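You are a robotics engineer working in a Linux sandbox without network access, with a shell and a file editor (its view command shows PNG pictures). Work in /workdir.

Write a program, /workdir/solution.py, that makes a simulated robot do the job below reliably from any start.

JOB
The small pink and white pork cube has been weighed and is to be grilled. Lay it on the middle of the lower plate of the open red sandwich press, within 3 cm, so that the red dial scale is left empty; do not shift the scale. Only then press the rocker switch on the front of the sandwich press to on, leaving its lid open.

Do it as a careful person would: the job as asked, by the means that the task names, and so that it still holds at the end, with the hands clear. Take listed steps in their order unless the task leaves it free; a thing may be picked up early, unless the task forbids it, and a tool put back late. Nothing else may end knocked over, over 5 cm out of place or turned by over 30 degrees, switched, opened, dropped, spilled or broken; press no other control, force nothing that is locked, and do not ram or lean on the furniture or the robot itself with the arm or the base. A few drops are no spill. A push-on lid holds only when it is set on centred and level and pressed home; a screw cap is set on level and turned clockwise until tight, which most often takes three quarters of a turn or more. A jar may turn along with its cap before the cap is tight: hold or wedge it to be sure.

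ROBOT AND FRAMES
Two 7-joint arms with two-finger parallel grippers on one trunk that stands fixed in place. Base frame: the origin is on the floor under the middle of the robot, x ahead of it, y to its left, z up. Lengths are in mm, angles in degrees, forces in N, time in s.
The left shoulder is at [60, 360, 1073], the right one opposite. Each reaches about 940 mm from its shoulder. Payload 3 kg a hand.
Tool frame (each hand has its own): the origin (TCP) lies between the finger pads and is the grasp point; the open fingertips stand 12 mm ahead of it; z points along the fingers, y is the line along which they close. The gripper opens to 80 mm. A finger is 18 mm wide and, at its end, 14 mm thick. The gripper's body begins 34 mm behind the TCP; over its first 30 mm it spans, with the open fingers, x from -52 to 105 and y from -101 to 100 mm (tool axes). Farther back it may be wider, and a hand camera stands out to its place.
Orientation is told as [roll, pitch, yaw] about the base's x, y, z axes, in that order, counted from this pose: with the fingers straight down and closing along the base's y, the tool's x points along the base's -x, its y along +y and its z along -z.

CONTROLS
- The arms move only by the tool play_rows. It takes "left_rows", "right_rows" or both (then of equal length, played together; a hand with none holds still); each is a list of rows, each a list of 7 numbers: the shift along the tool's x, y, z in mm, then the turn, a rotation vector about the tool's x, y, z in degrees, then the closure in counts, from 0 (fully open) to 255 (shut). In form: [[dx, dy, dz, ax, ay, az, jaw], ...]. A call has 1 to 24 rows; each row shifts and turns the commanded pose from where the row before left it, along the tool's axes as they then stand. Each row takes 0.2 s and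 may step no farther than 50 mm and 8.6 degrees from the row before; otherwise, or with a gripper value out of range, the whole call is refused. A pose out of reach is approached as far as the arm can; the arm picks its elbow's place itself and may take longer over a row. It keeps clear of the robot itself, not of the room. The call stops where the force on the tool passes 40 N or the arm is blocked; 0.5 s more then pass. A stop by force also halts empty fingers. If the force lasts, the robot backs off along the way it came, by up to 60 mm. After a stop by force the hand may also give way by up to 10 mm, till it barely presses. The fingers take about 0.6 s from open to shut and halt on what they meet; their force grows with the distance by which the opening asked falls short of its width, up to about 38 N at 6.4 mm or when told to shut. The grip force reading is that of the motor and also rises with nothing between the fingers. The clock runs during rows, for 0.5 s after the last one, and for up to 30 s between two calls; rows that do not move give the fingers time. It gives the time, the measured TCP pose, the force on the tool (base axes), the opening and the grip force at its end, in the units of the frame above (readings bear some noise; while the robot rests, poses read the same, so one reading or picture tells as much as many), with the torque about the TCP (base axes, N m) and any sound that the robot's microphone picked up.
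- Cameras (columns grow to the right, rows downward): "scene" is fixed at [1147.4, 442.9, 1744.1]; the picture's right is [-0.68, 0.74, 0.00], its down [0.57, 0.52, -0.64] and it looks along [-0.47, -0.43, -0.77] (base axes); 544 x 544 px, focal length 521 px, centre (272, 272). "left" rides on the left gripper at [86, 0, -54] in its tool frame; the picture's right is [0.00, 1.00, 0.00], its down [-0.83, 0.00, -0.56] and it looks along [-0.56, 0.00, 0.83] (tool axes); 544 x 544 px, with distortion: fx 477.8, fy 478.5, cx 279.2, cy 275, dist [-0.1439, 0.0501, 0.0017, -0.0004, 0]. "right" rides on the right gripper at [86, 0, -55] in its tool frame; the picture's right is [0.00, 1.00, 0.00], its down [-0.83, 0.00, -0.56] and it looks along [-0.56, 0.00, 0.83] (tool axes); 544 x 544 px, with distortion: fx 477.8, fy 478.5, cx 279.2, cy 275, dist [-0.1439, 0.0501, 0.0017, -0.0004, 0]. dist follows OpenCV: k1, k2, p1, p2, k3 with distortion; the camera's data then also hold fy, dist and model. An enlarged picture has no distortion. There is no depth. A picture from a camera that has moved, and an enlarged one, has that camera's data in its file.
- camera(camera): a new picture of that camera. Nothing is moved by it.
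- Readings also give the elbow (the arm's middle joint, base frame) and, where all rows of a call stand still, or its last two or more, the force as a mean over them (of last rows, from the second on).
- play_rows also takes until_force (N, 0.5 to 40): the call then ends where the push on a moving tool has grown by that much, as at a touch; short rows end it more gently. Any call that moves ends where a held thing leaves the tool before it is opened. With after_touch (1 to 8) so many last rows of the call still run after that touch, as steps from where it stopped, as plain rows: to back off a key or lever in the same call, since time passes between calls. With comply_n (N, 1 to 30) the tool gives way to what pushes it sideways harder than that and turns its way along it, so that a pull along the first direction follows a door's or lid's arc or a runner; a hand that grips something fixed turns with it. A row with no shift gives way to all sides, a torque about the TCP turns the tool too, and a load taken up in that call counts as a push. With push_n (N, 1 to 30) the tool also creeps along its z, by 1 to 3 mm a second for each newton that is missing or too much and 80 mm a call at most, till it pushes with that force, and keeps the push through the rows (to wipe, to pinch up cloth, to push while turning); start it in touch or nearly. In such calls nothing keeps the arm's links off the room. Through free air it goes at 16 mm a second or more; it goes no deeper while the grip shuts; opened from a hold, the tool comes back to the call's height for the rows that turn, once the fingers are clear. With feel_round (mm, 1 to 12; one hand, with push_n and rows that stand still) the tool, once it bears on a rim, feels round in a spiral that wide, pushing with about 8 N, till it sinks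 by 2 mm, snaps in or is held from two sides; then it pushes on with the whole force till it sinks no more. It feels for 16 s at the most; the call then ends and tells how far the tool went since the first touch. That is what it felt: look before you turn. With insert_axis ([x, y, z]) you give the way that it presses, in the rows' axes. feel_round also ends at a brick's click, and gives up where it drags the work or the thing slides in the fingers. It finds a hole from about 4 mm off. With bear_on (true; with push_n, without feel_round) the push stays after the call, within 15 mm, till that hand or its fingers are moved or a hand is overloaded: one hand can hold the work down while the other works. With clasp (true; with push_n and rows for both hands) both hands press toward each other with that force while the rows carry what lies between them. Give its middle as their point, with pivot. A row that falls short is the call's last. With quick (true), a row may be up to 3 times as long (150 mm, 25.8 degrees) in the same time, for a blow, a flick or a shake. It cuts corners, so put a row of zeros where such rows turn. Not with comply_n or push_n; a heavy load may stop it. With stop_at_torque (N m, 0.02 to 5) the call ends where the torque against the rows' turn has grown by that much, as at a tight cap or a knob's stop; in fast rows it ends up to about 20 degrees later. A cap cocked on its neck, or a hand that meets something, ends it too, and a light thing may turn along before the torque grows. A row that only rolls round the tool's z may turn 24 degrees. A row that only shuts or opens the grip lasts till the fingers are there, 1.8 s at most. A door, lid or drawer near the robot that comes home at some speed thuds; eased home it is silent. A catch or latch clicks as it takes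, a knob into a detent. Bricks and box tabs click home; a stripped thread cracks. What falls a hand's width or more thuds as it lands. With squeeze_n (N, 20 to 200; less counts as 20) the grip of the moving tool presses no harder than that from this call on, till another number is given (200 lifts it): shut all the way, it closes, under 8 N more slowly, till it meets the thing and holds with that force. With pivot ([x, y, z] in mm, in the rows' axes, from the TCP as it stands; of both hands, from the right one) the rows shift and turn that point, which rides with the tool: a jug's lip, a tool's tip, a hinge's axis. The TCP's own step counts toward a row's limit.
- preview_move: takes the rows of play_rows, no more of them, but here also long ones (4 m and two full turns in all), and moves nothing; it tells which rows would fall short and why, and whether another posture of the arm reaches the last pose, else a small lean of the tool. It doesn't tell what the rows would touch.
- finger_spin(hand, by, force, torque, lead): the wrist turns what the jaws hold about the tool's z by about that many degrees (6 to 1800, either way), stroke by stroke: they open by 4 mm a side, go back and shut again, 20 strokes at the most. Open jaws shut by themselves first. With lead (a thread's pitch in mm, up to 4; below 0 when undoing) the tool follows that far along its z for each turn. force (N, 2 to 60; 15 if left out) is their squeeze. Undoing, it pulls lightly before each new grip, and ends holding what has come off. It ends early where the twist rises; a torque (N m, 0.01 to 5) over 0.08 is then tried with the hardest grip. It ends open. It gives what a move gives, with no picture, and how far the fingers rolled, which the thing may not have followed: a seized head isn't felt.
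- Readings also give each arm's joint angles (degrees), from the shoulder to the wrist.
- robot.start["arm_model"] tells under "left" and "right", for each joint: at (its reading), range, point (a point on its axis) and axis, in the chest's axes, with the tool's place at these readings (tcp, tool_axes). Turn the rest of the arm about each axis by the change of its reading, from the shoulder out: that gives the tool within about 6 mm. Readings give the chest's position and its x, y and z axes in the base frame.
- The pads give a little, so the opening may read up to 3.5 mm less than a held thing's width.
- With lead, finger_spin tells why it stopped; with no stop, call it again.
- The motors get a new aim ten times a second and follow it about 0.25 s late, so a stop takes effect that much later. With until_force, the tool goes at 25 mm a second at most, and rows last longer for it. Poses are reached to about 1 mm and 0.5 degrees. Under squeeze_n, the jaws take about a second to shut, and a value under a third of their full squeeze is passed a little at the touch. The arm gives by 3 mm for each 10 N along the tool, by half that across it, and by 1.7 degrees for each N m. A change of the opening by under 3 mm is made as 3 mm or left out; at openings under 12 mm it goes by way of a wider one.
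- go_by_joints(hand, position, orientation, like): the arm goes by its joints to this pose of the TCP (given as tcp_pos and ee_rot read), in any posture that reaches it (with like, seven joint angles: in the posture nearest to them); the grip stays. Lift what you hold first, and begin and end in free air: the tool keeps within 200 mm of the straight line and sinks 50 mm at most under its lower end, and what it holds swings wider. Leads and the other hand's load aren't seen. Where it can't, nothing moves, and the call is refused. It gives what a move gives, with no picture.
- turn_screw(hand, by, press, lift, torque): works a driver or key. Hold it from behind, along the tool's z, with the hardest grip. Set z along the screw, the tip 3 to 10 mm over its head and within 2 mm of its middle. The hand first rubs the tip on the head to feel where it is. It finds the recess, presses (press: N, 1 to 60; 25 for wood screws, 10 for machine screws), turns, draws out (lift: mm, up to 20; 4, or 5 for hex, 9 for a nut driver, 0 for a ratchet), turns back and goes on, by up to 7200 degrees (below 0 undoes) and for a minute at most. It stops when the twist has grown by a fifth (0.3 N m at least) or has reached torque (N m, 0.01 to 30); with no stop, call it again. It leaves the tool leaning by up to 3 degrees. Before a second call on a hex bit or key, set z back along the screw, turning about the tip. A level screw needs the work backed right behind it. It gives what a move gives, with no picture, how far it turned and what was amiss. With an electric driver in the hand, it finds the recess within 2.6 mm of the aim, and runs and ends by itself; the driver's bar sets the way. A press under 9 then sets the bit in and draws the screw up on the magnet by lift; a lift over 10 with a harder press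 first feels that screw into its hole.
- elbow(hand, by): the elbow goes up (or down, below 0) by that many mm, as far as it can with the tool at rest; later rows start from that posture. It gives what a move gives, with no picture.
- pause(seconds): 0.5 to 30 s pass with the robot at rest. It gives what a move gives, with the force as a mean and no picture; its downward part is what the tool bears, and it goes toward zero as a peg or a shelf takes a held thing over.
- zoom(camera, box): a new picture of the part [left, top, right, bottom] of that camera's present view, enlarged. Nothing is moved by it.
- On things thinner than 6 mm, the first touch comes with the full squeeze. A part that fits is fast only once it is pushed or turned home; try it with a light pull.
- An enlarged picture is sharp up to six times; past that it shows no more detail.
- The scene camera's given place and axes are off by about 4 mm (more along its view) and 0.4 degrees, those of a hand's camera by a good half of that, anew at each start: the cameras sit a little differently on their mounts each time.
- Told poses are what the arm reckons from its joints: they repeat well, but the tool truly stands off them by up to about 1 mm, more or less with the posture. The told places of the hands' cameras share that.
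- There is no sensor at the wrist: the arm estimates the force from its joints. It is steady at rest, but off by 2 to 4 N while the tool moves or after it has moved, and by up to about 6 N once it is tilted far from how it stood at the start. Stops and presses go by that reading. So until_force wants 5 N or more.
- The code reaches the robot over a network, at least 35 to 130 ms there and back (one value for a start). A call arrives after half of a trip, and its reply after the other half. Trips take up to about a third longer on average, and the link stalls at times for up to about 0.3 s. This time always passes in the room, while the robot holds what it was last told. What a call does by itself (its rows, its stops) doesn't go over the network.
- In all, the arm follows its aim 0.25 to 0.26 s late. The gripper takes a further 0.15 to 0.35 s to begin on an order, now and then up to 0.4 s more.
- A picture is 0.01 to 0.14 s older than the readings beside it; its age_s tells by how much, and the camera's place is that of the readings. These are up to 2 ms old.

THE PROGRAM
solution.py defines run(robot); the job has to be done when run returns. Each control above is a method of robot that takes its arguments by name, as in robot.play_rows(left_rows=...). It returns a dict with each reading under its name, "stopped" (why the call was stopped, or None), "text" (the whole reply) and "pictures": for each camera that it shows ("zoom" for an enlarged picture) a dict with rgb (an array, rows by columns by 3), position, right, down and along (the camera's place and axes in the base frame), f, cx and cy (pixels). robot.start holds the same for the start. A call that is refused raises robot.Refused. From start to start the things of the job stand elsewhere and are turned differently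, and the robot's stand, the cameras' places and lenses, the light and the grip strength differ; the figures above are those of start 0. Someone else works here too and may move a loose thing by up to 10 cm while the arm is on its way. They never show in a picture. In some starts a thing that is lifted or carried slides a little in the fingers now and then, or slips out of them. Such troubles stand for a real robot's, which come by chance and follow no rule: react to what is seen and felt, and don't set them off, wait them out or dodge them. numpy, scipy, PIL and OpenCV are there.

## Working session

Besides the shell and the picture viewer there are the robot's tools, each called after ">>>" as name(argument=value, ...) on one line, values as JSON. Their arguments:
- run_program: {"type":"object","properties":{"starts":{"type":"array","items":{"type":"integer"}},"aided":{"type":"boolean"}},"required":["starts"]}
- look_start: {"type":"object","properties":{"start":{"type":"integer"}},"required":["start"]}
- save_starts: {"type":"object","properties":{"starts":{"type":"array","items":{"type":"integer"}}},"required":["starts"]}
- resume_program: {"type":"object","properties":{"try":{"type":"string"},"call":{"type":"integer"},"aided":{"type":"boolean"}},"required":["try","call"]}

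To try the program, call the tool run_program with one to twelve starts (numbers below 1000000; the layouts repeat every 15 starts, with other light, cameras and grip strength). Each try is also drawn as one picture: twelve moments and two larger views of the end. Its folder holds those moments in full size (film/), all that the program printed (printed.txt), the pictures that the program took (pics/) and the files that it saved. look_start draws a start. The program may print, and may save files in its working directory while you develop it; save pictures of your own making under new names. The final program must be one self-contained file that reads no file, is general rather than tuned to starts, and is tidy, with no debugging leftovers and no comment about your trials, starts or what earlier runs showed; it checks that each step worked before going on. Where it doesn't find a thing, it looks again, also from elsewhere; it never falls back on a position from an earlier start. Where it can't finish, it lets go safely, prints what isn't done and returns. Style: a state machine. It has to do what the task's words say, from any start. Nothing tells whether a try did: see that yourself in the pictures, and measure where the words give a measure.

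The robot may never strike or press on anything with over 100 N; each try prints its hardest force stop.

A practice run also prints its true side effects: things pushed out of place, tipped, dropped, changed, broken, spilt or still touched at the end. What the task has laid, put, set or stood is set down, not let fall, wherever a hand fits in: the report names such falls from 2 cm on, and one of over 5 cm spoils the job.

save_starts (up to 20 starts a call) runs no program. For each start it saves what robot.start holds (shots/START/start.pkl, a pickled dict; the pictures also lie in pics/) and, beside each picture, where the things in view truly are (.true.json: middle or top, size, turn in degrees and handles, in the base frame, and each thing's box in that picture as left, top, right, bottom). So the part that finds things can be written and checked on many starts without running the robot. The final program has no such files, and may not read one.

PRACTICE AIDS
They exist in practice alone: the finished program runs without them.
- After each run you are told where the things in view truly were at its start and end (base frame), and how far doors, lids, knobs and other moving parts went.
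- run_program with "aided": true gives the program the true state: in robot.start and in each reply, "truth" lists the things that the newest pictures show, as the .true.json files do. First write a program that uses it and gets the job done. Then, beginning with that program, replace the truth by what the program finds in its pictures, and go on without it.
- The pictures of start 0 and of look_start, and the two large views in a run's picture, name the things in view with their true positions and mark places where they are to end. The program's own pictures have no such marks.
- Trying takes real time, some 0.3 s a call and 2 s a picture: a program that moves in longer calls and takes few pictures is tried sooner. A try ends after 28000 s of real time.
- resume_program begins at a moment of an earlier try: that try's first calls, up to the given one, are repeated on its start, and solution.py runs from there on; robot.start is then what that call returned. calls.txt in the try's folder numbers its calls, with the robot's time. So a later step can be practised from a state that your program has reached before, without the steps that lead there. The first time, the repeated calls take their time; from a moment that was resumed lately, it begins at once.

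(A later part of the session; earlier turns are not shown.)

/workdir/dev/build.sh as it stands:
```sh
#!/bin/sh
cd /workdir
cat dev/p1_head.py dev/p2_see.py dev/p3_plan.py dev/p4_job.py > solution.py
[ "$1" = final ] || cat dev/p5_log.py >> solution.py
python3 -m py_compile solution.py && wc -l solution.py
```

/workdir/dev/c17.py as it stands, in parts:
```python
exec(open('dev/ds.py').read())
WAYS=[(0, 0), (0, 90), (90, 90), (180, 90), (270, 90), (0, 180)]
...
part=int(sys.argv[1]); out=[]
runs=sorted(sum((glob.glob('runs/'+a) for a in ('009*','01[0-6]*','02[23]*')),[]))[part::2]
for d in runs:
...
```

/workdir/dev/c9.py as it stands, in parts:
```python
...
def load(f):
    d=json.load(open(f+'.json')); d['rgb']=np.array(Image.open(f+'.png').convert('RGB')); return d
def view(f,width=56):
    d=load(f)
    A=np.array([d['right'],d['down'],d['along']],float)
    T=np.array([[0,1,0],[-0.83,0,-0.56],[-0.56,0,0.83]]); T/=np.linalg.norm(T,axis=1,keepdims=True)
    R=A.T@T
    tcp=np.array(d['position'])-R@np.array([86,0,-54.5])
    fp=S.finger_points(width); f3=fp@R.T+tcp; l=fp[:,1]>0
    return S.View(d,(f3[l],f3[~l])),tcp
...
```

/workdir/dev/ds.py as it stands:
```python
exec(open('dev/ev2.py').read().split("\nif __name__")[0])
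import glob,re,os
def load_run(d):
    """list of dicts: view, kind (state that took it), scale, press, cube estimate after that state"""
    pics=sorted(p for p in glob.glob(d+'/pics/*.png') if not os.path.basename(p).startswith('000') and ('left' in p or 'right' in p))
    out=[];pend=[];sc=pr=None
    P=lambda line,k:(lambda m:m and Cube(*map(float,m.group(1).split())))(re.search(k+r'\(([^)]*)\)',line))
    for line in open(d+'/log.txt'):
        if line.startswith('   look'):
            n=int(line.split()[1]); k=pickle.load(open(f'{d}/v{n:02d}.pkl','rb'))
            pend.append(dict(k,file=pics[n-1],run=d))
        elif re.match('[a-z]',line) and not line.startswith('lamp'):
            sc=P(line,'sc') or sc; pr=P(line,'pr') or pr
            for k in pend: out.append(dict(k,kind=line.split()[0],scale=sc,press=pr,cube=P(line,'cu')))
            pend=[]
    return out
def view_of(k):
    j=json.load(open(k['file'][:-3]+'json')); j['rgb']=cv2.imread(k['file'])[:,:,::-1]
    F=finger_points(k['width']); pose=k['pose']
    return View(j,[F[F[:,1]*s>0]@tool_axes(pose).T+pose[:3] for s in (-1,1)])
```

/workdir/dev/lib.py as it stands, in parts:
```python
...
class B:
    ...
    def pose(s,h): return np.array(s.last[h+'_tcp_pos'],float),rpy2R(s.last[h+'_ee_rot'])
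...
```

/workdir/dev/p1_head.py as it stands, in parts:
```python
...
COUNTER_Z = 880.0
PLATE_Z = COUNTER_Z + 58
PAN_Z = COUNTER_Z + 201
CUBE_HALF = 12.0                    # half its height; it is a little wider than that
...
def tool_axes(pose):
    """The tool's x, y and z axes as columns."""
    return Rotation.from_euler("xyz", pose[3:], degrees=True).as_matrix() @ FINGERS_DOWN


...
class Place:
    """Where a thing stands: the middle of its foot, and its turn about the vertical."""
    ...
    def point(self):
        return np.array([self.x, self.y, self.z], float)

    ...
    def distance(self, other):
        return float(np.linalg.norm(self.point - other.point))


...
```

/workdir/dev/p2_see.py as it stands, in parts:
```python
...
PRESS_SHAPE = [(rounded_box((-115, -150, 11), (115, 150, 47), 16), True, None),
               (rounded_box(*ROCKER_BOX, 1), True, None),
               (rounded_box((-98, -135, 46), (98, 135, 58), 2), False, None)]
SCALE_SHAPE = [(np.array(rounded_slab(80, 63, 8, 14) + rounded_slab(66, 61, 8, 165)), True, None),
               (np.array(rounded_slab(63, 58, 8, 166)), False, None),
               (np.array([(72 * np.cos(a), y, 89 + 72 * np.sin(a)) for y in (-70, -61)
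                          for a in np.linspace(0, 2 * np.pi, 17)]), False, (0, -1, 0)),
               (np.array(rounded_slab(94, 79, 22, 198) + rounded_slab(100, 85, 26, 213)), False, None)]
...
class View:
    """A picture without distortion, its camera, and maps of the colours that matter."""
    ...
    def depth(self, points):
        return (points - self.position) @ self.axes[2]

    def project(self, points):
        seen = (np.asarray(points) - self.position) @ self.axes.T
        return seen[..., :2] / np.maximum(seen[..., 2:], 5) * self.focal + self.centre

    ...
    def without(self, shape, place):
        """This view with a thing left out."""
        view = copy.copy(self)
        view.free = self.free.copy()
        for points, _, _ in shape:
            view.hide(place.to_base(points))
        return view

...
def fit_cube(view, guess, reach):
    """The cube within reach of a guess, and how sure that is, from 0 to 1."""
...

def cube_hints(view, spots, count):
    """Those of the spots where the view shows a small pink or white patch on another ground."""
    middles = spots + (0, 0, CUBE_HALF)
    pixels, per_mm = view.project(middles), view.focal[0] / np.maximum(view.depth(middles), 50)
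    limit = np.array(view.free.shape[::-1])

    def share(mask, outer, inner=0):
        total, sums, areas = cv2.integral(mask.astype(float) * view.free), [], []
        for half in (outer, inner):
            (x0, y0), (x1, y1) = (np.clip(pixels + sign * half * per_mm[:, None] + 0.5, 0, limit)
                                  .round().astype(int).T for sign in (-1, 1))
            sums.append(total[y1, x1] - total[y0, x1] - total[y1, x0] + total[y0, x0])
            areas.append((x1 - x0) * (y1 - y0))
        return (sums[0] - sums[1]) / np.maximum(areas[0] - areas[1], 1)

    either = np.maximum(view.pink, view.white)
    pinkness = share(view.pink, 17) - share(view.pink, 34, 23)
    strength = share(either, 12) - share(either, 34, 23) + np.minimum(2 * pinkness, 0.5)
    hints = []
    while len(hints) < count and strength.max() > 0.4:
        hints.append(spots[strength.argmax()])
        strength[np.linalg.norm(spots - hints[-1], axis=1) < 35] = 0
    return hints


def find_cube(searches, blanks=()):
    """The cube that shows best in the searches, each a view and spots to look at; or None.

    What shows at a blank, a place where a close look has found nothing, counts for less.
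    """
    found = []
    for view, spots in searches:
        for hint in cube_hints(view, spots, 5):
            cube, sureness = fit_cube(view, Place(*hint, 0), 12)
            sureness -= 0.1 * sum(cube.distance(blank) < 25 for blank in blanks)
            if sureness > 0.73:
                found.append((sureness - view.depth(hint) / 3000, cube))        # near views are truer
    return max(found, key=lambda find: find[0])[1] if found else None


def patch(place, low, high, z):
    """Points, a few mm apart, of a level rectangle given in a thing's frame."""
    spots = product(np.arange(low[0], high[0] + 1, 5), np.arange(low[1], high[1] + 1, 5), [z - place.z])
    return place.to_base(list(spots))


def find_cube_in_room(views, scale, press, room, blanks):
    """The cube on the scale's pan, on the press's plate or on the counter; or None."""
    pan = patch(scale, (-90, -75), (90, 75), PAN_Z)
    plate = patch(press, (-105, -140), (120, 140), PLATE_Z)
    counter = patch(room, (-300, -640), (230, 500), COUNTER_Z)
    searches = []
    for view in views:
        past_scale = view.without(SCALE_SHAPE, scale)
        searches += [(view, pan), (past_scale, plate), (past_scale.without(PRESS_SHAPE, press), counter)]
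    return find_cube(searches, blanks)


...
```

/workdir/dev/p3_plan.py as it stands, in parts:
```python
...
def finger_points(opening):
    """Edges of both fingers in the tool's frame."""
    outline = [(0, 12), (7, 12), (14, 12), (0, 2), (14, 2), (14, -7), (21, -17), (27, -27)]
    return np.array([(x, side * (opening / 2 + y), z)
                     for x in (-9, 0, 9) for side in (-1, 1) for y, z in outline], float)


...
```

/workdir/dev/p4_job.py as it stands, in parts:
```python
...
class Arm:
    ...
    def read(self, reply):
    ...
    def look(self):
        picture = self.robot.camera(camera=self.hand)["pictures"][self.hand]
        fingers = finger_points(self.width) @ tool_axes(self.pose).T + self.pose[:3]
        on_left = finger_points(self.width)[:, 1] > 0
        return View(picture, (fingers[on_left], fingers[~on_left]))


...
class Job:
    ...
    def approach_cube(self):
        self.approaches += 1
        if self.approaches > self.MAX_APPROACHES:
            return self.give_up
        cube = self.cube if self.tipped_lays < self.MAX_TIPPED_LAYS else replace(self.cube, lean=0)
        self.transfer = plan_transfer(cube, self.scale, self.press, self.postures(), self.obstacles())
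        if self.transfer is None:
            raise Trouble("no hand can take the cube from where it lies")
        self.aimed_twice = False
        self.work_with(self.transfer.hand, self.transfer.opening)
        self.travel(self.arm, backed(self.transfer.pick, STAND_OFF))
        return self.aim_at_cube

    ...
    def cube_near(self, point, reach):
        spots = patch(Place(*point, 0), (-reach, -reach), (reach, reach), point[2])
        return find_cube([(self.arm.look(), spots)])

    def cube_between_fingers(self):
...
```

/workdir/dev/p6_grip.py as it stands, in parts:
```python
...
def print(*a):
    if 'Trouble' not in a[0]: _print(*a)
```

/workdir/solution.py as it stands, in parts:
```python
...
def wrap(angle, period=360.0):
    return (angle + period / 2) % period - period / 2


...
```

View /workdir/dev/v.jpg

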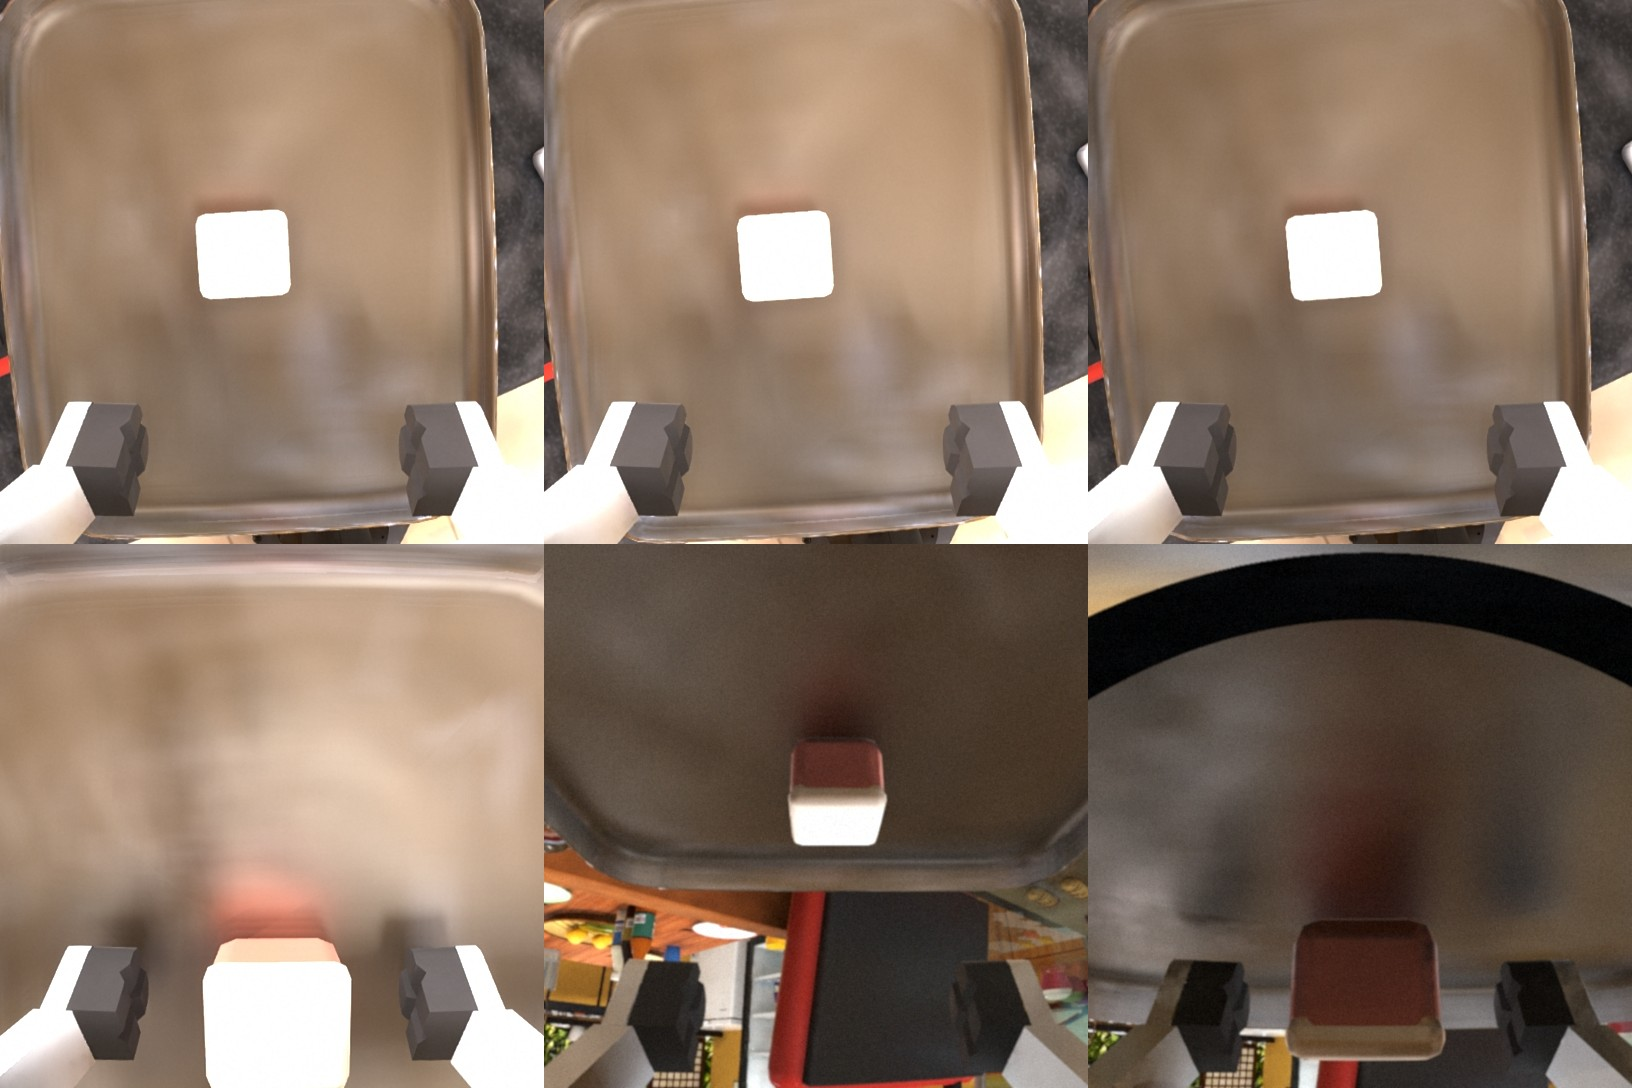

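```bash
cd /workdir && cat dev/ev2.py | head -20; cat > dev/c20.py <<'EOF'
exec(open('dev/ds.py').read())
def raw(f):
    j=json.load(open(f[:-3]+'json')); j['rgb']=cv2.imread(f)[:,:,::-1]; return View(j)
for n in ('010','022','034'):
    v=raw(f'runs/028_start175/pics/{n}_left.png'); p=np.array([738,-133,1081.])
    spots=patch(Place(*p,0),(-60,-60),(60,60),p[2])
    print(n,'hints',cube_hints(v,spots,5),'direct',fit_cube(v,Place(*p,0),12),'white on pan',v.white[150:200,150:350].mean().round(2))
EOF
python3 dev/c20.py
```

```text
exec(open('dev/p1_head.py').read()+open('dev/p2_see.py').read()+open('dev/p3_plan.py').read())
import pickle,json,time,sys
def truth(s):
    t={x['name']:x for x in json.load(open(f'shots/{s}/pics/000_scene.true.json'))['things']}
    c=t['pork cube'];p=t['second sandwich press plate']
    return Cube(*c['centre'][:2],PAN_Z,c['yaw']),Place(*p['top'][:2],COUNTER_Z,p['yaw']+90),Place(*c['centre'][:2],COUNTER_Z,c['yaw']+90)
def hv(st,h):
    pose=np.r_[st[h+'_tcp_pos'],st[h+'_ee_rot']]; F=finger_points(st[h+'_grip_width'])
    return View(st['pictures'][h],[F[F[:,1]*s>0]@tool_axes(pose).T+pose[:3] for s in (-1,1)])
def overlay(v,items):
    im=v.rgb[:,:,::-1].astype(np.uint8).copy()
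    im[v.free==0]//=2
    for shape,pl in items:
        for pts,red,f in shape:
            cv2.polylines(im,[(v.outline(pl.to_base(pts))*16).astype(np.int32)],True,(0,255,0) if red else (255,255,0),1,cv2.LINE_AA,4)
    return im
if __name__=='__main__':
    ims=[]
    for s in (2,3,4,5):
        st=pickle.load(open(f'shots/{s}/start.pkl','rb')); cube,press,scale=truth(s)
010 hints [] direct (Cube(x=np.float64(739.4144633084934), y=np.float64(-132.12439514203783), z=np.float64(1081.0), yaw=np.float64(-19.98500555967452), lean=0), np.float64(1.0)) white on pan 0.59
022 hints [] direct (Cube(x=np.float64(739.2083400764283), y=np.float64(-132.27405420325405), z=np.float64(1081.0), yaw=np.float64(69.34513641457168), lean=0), np.float64(1.0)) white on pan 0.6
034 hints [array([ 738., -133., 1081.])] direct (Cube(x=np.float64(739.4543178076088), y=np.float64(-132.23603634141122), z=np.float64(1081.0), yaw=np.float64(69.8533510193034), lean=0), np.float64(1.0)) white on pan 0.56
```

```bash
cd /workdir && cp -r dev/p[1-4]_*.py /tmp/ && mkdir -p dev/v5 && cp dev/p[1-4]_*.py dev/v5/ && cat > dev/c21.py <<'EOF'
exec(open('dev/ds.py').read())
part=int(sys.argv[1]); out=[]
def gained(k,g):
    j=json.load(open(k['file'][:-3]+'json')); j['rgb']=np.clip(cv2.imread(k['file'])[:,:,::-1]*g,0,255)
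    F=finger_points(k['width']); pose=k['pose']
    return View(j,[F[F[:,1]*s>0]@tool_axes(pose).T+pose[:3] for s in (-1,1)])
def terms(view,spots):
    middles = spots + (0, 0, CUBE_HALF)
    pixels, per_mm = view.project(middles), view.focal[0] / np.maximum(view.depth(middles), 50)
    limit = np.array(view.free.shape[::-1])
    def share(mask, outer, inner=0):
        total, sums, areas = cv2.integral(mask.astype(float) * view.free), [], []
        for half in (outer, inner):
            (x0, y0), (x1, y1) = (np.clip(pixels + sign * half * per_mm[:, None] + 0.5, 0, limit).round().astype(int).T for sign in (-1, 1))
            sums.append(total[y1, x1] - total[y0, x1] - total[y1, x0] + total[y0, x0]); areas.append((x1 - x0) * (y1 - y0))
        return (sums[0] - sums[1]) / np.maximum(areas[0] - areas[1], 1)
    either = np.maximum(view.pink, view.white); red=view.rgb[...,0]
    a,b=share(red,12),share(red,34,23)
    return share(either,12)-share(either,34,23), np.minimum(2*(share(view.pink,17)-share(view.pink,34,23)),.5), (a-b)/(a+20)
runs=sorted(sum((glob.glob('runs/'+a) for a in ('009*','01[0-6]*','02[236]*')),[]))[part::2]
for d in runs:
    try: L=load_run(d)
    except Exception: continue
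    n=0
    for k in L:
        if k['kind']!='aim_at_cube' or k['cube'] is None: continue
        c=k['cube']; n+=1
        if n>3: break
        row=[]
        for g in (1,.7,1.4):
            v=gained(k,g); f,s=fit_cube(v,c,4)
            e,p,b=terms(v,patch(Place(*c.point,0),(-8,-8),(8,8),c.z))
            row+=[s,f.distance(c),(e+p).max(),b.max()]
        out.append((k['file'],c.z,row))
pickle.dump(out,open(f'dev/marg{part}.pkl','wb'))
EOF
(python3 dev/c21.py 0 & python3 dev/c21.py 1; wait); python3 - <<'EOF'
import pickle,numpy as np
np.set_printoptions(suppress=True,linewidth=200)
D=sum((pickle.load(open(f'/workdir/dev/marg{i}.pkl','rb')) for i in (0,1)),[]); R=np.array([d[2] for d in D]); ok=(R[:,1]<5)&(R[:,0]>.6); print(len(R),ok.sum())
for i,g in enumerate((1,.7,1.4)):
    for j,n in enumerate(('sure','dist','hint','bright')): print(g,n,np.percentile(R[ok,4*i+j],[0,1,3,10,25,50,100]).round(2))
    print('  hint<.4',(R[ok,4*i+2]<.4).sum(),'sure<.73',(R[ok,4*i]<.73).sum(), 'bright where hint weak',np.sort(R[ok&(R[:,4*i+2]<.45),4*i+3]).round(2))
for i in np.argsort(R[:,0])[:12]: print(D[i][0],D[i][1],R[i].round(2))
EOF
```

```text
126 122
1 sure [0.92 0.94 0.95 0.97 0.98 0.99 1.  ]
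1 dist [0.03 0.06 0.1  0.22 0.34 0.47 3.54]
1 hint [0.69 0.73 0.91 0.98 1.   1.24 1.5 ]
1 bright [0.35 0.4  0.43 0.51 0.58 0.63 0.81]
  hint<.4 0 sure<.73 0 bright where hint weak []
0.7 sure [0.77 0.84 0.89 0.94 0.96 0.98 1.  ]
0.7 dist [0.06 0.07 0.09 0.2  0.31 0.48 3.49]
0.7 hint [0.49 0.64 0.69 0.97 1.   1.26 1.5 ]
0.7 bright [0.34 0.39 0.41 0.49 0.56 0.61 0.78]
  hint<.4 0 sure<.73 0 bright where hint weak []
1.4 sure [0.82 0.89 0.92 0.97 0.98 0.99 1.  ]
1.4 dist [0.01 0.06 0.09 0.2  0.32 0.5  3.55]
1.4 hint [0.18 0.49 0.58 0.76 0.92 1.06 1.5 ]
1.4 bright [0.27 0.3  0.32 0.41 0.47 0.55 0.8 ]
  hint<.4 1 sure<.73 0 bright where hint weak [0.31]
runs/016_start4/pics/011_left.png 1081.0 [ 0.03 11.31  0.    0.05  0.02  4.33  0.    0.04  0.14 11.35  0.05  0.05]
runs/015_start135/pics/010_right.png 1081.0 [0.92 0.33 1.38 0.64 0.84 0.28 0.67 0.61 0.97 0.76 1.38 0.58]
runs/011_start0/pics/009_right.png 1081.0 [0.93 0.66 1.25 0.68 0.93 0.52 1.14 0.66 0.93 0.54 1.3  0.61]
runs/022_start3/pics/043_right.png 880.0 [0.95 0.05 1.5  0.6  0.91 1.68 1.5  0.58 0.94 0.2  1.17 0.55]
runs/022_start3/pics/071_left.png 880.0 [0.95 0.51 1.   0.73 0.86 0.23 0.79 0.7  0.99 0.28 0.94 0.75]
runs/023_start20/pics/029_left.png 880.0 [0.95 0.54 1.5  0.65 0.95 0.55 1.48 0.62 0.93 0.73 1.47 0.66]
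runs/009_start105/pics/010_right.png 1081.0 [0.95 0.63 1.1  0.65 0.95 0.62 1.06 0.63 0.99 0.53 0.98 0.56]
runs/010_start118/pics/018_left.png 1081.0 [0.96 6.85 1.3  0.42 0.91 6.78 0.44 0.4  0.97 7.13 1.19 0.4 ]
runs/022_start3/pics/094_left.png 938.0 [0.96 0.52 0.7  0.74 0.77 0.46 0.49 0.71 0.99 0.57 0.57 0.76]
runs/013_start4/pics/015_left.png 1081.0 [0.96 1.22 0.95 0.66 0.94 1.18 0.79 0.63 0.96 0.9  0.95 0.63]
runs/010_start118/pics/008_left.png 1081.0 [0.96 6.67 1.28 0.42 0.9  6.63 0.38 0.4  0.97 6.91 1.2  0.41]
runs/014_start108/pics/055_left.png 880.0 [0.96 0.65 1.44 0.69 0.96 0.65 1.43 0.66 0.98 0.55 1.45 0.65]
```

```bash
cd /workdir && python3 - <<'EOF'
p='dev/p2_see.py'; s=open(p).read()
s=s.replace('''def cube_hints(view, spots, count):
    """Those of the spots where the view shows a small pink or white patch on another ground."""''','''def cube_hints(view, spots):
    """A few of the spots, where the view shows a small pink, white or bright patch on another ground."""''')
s=s.replace('''    either = np.maximum(view.pink, view.white)
    pinkness = share(view.pink, 17) - share(view.pink, 34, 23)
    strength = share(either, 12) - share(either, 34, 23) + np.minimum(2 * pinkness, 0.5)
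    hints = []
    while len(hints) < count and strength.max() > 0.4:
''','''    def stands_out(mask, half):
        return share(mask, half) - share(mask, 34, 23)

    by_colour = (stands_out(np.maximum(view.pink, view.white), 12)
                 + np.minimum(2 * stands_out(view.pink, 17), 0.5))
    by_light = 2 * stands_out(view.rgb[..., 1], 12) / (share(view.rgb[..., 1], 12) + 20)
    strength = np.maximum(by_colour, np.minimum(by_light, 0.4 + by_light / 10))     # colour tells more
    hints = []
    while len(hints) < 5 and strength.max() > 0.4:
''')
s=s.replace('''each a view and spots to look at; or None.''','''each a view and points to look at; or None.''')
s=s.replace('''    for view, spots in searches:
        for hint in cube_hints(view, spots, 5):
''','''    for view, hints in searches:
        for hint in hints:
''')
s=s.replace('''    return find_cube(searches, blanks)''','''    return find_cube([(view, cube_hints(view, spots)) for view, spots in searches], blanks)''')
open(p,'w').write(s)
p='dev/p4_job.py'; s=open(p).read()
s=s.replace('''        spots = patch(Place(*point, 0), (-reach, -reach), (reach, reach), point[2])
        return find_cube([(self.arm.look(), spots)])
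''','''        view, spots = self.arm.look(), patch(Place(*point, 0), (-reach, -reach), (reach, reach), point[2])
        return find_cube([(view, [point, *cube_hints(view, spots)])])
''')
open(p,'w').write(s)
EOF
cat > dev/c22.py <<'EOF'
exec(open('dev/ds.py').read())
OLD=dict(globals()); exec(open('dev/v5/p2_see.py').read(),OLD)
part=int(sys.argv[1]); out=[]
def gained(k,g):
    j=json.load(open(k['file'][:-3]+'json')); j['rgb']=np.clip(cv2.imread(k['file'])[:,:,::-1]*g,0,255)
    F=finger_points(k['width']); pose=k['pose']
    return View(j,[F[F[:,1]*s>0]@tool_axes(pose).T+pose[:3] for s in (-1,1)])
runs=sorted(sum((glob.glob('runs/'+a) for a in ('009*','01[0-6]*','02[236]*')),[]))[part::2]
for d in runs:
    try: L=load_run(d)
    except Exception: continue
    S=[k for k in L if k['kind']=='survey' and k['cube'] is not None]; last=None
    for a,b in zip(S[::2],S[1::2]):
        c,sc,pr=a['cube'],a['scale'],a['press']
        if b['cube']!=c or (last is not None and c.distance(last)<10): continue
        last=c; row=[]
        areas=patch(sc,(-90,-75),(90,75),PAN_Z),patch(pr,(-105,-140),(120,140),PLATE_Z),patch(pr,(-300,-640),(230,500),COUNTER_Z)
        for g in (1,.65,1.5):
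            r=np.zeros(4)
            for k in (a,b):
                v=gained(k,g); v2=v.without(SCALE_SHAPE,sc)
                for w,sp in zip((v,v2,v2.without(PRESS_SHAPE,pr)),areas):
                    for i,H in enumerate((OLD['cube_hints'](w,sp,5),cube_hints(w,sp))):
                        r[i]+=any(np.linalg.norm(h-c.point)<20 for h in H); r[2+i]+=len(H)
            row+=list(r)
        out.append((a['file'],c.z,row))
pickle.dump(out,open(f'dev/marg{part}.pkl','wb'))
EOF
time (python3 dev/c22.py 0 & python3 dev/c22.py 1; wait); python3 - <<'EOF'
import pickle,numpy as np
D=sum((pickle.load(open(f'/workdir/dev/marg{i}.pkl','rb')) for i in (0,1)),[]); R=np.array([d[2] for d in D]); print(len(R))
for i,g in enumerate((1,.65,1.5)):
    print(g,'views with a hint on the cube: old',np.bincount(R[:,4*i].astype(int)),'new',np.bincount(R[:,4*i+1].astype(int)),'hints',R[:,4*i+2].mean().round(1),R[:,4*i+3].mean().round(1),'worse',(R[:,4*i+1]<R[:,4*i]).sum())
    print('   ',[(D[k][0][5:22],D[k][1]) for k in np.flatnonzero(R[:,4*i+1]==0)])
EOF
```

```text
258
1 views with a hint on the cube: old [  0  57 201] new [  0  57 201] hints 18.1 27.9 worse 0
    []
0.65 views with a hint on the cube: old [  0  64 194] new [  0  63 195] hints 14.5 24.7 worse 0
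    []
1.5 views with a hint on the cube: old [  2  77 179] new [  2  74 182] hints 21.5 28.9 worse 0
    [('010_start123/pics', 1081.0), ('023_start16/pics/', 938.0)]
real	1m40.231s
user	3m10.729s
sys	0m3.163s
```

```bash
cd /workdir && cp dev/v5/p2_see.py dev/p2_see.py && python3 - <<'EOF'
p='dev/p2_see.py'; s=open(p).read()
s=s.replace('''def cube_hints(view, spots, count):''','''def cube_hints(view, spots, count=5):''')
s=s.replace('''each a view and spots to look at; or None.''','''each a view and points to look at; or None.''')
s=s.replace('''    for view, spots in searches:
        for hint in cube_hints(view, spots, 5):
''','''    for view, hints in searches:
        for hint in hints:
''')
s=s.replace('''    return find_cube(searches, blanks)''','''    return find_cube([(view, cube_hints(view, spots)) for view, spots in searches], blanks)''')
open(p,'w').write(s)
EOF
sh dev/build.sh final; diff dev/final_v5.py solution.py; awk 'length>115' solution.py
cat > dev/c23.py <<'EOF'
exec(open('dev/ds.py').read())
def raw(f):
    j=json.load(open(f[:-3]+'json')); j['rgb']=cv2.imread(f)[:,:,::-1]; return View(j)
def near(v,p,reach=60,direct=True):
    spots=patch(Place(*p,0),(-reach,-reach),(reach,reach),p[2]); return find_cube([(v,[p]*direct+cube_hints(v,spots))])
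part=int(sys.argv[1]); rng=np.random.default_rng(part)
if part==0:
    for n in ('010','022','034'): print(n,near(raw(f'runs/028_start175/pics/{n}_left.png'),np.array([733,-129,1081.])))
# the expected point is off, as when the cube has been moved: the extra fit must not invent a cube there
bad=n=0
for d in sorted(sum((glob.glob('runs/'+a) for a in ('009*','01[0-6]*','02[236]*')),[]))[part::2]:
    try: L=load_run(d)
    except Exception: continue
    for k in [k for k in L if k['kind']=='aim_at_cube' and k['cube'] is not None][:2]:
        v=view_of(k); ref=near(v,k['cube'].point,direct=False)
        if ref is None: continue
        for r in (6,18,28,45):
            a=rng.uniform(0,6.3); p=ref.point+(r*np.cos(a),r*np.sin(a),0); c=near(v,p); n+=1
            if c is None or c.distance(ref)>2.5 or abs(wrap(c.yaw-ref.yaw,90))>6: bad+=1; print(k['file'],r,c and round(c.distance(ref),1),c and round(wrap(c.yaw-ref.yaw,90)))
print(n,bad)
EOF
time (python3 dev/c23.py 0 & python3 dev/c23.py 1; wait)
```

```text
1133 solution.py
381c381
< def cube_hints(view, spots, count):
---
> def cube_hints(view, spots, count=5):
407c407
<     """The cube that shows best in the searches, each a view and spots to look at; or None.
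---
>     """The cube that shows best in the searches, each a view and points to look at; or None.
412,413c412,413
<     for view, spots in searches:
<         for hint in cube_hints(view, spots, 5):
---
>     for view, hints in searches:
>         for hint in hints:
436c436
<     return find_cube(searches, blanks)
---
>     return find_cube([(view, cube_hints(view, spots)) for view, spots in searches], blanks)
1077,1078c1077,1078
<         spots = patch(Place(*point, 0), (-reach, -reach), (reach, reach), point[2])
<         return find_cube([(self.arm.look(), spots)])
---
>         view, spots = self.arm.look(), patch(Place(*point, 0), (-reach, -reach), (reach, reach), point[2])
>         return find_cube([(view, [point, *cube_hints(view, spots)])])
010 Cube(x=np.float64(739.3795886005832), y=np.float64(-132.1249050885533), z=np.float64(1081.0), yaw=np.float64(-19.907869021999925), lean=0)
022 Cube(x=np.float64(739.2154212025501), y=np.float64(-132.3090367024412), z=np.float64(1081.0), yaw=np.float64(69.72890830314594), lean=0)
034 Cube(x=np.float64(739.3657310102884), y=np.float64(-132.2349634919526), z=np.float64(1081.0), yaw=np.float64(70.32329878864893), lean=0)
200 0
200 0
real	2m56.883s
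user	5m36.768s
sys	0m0.569s
```

```bash
cd /workdir && cp solution.py dev/final_v6.py && mkdir -p dev/v6 && cp dev/p[1-4]_*.py dev/v6/ && grep -c "DEV\|pickle\|truth" solution.py; tail -5 solution.py
```

```text
0
        arm.move(backed(arm.pose, STAND_OFF), mm=10)


def run(robot):
    Job(robot).run()
```

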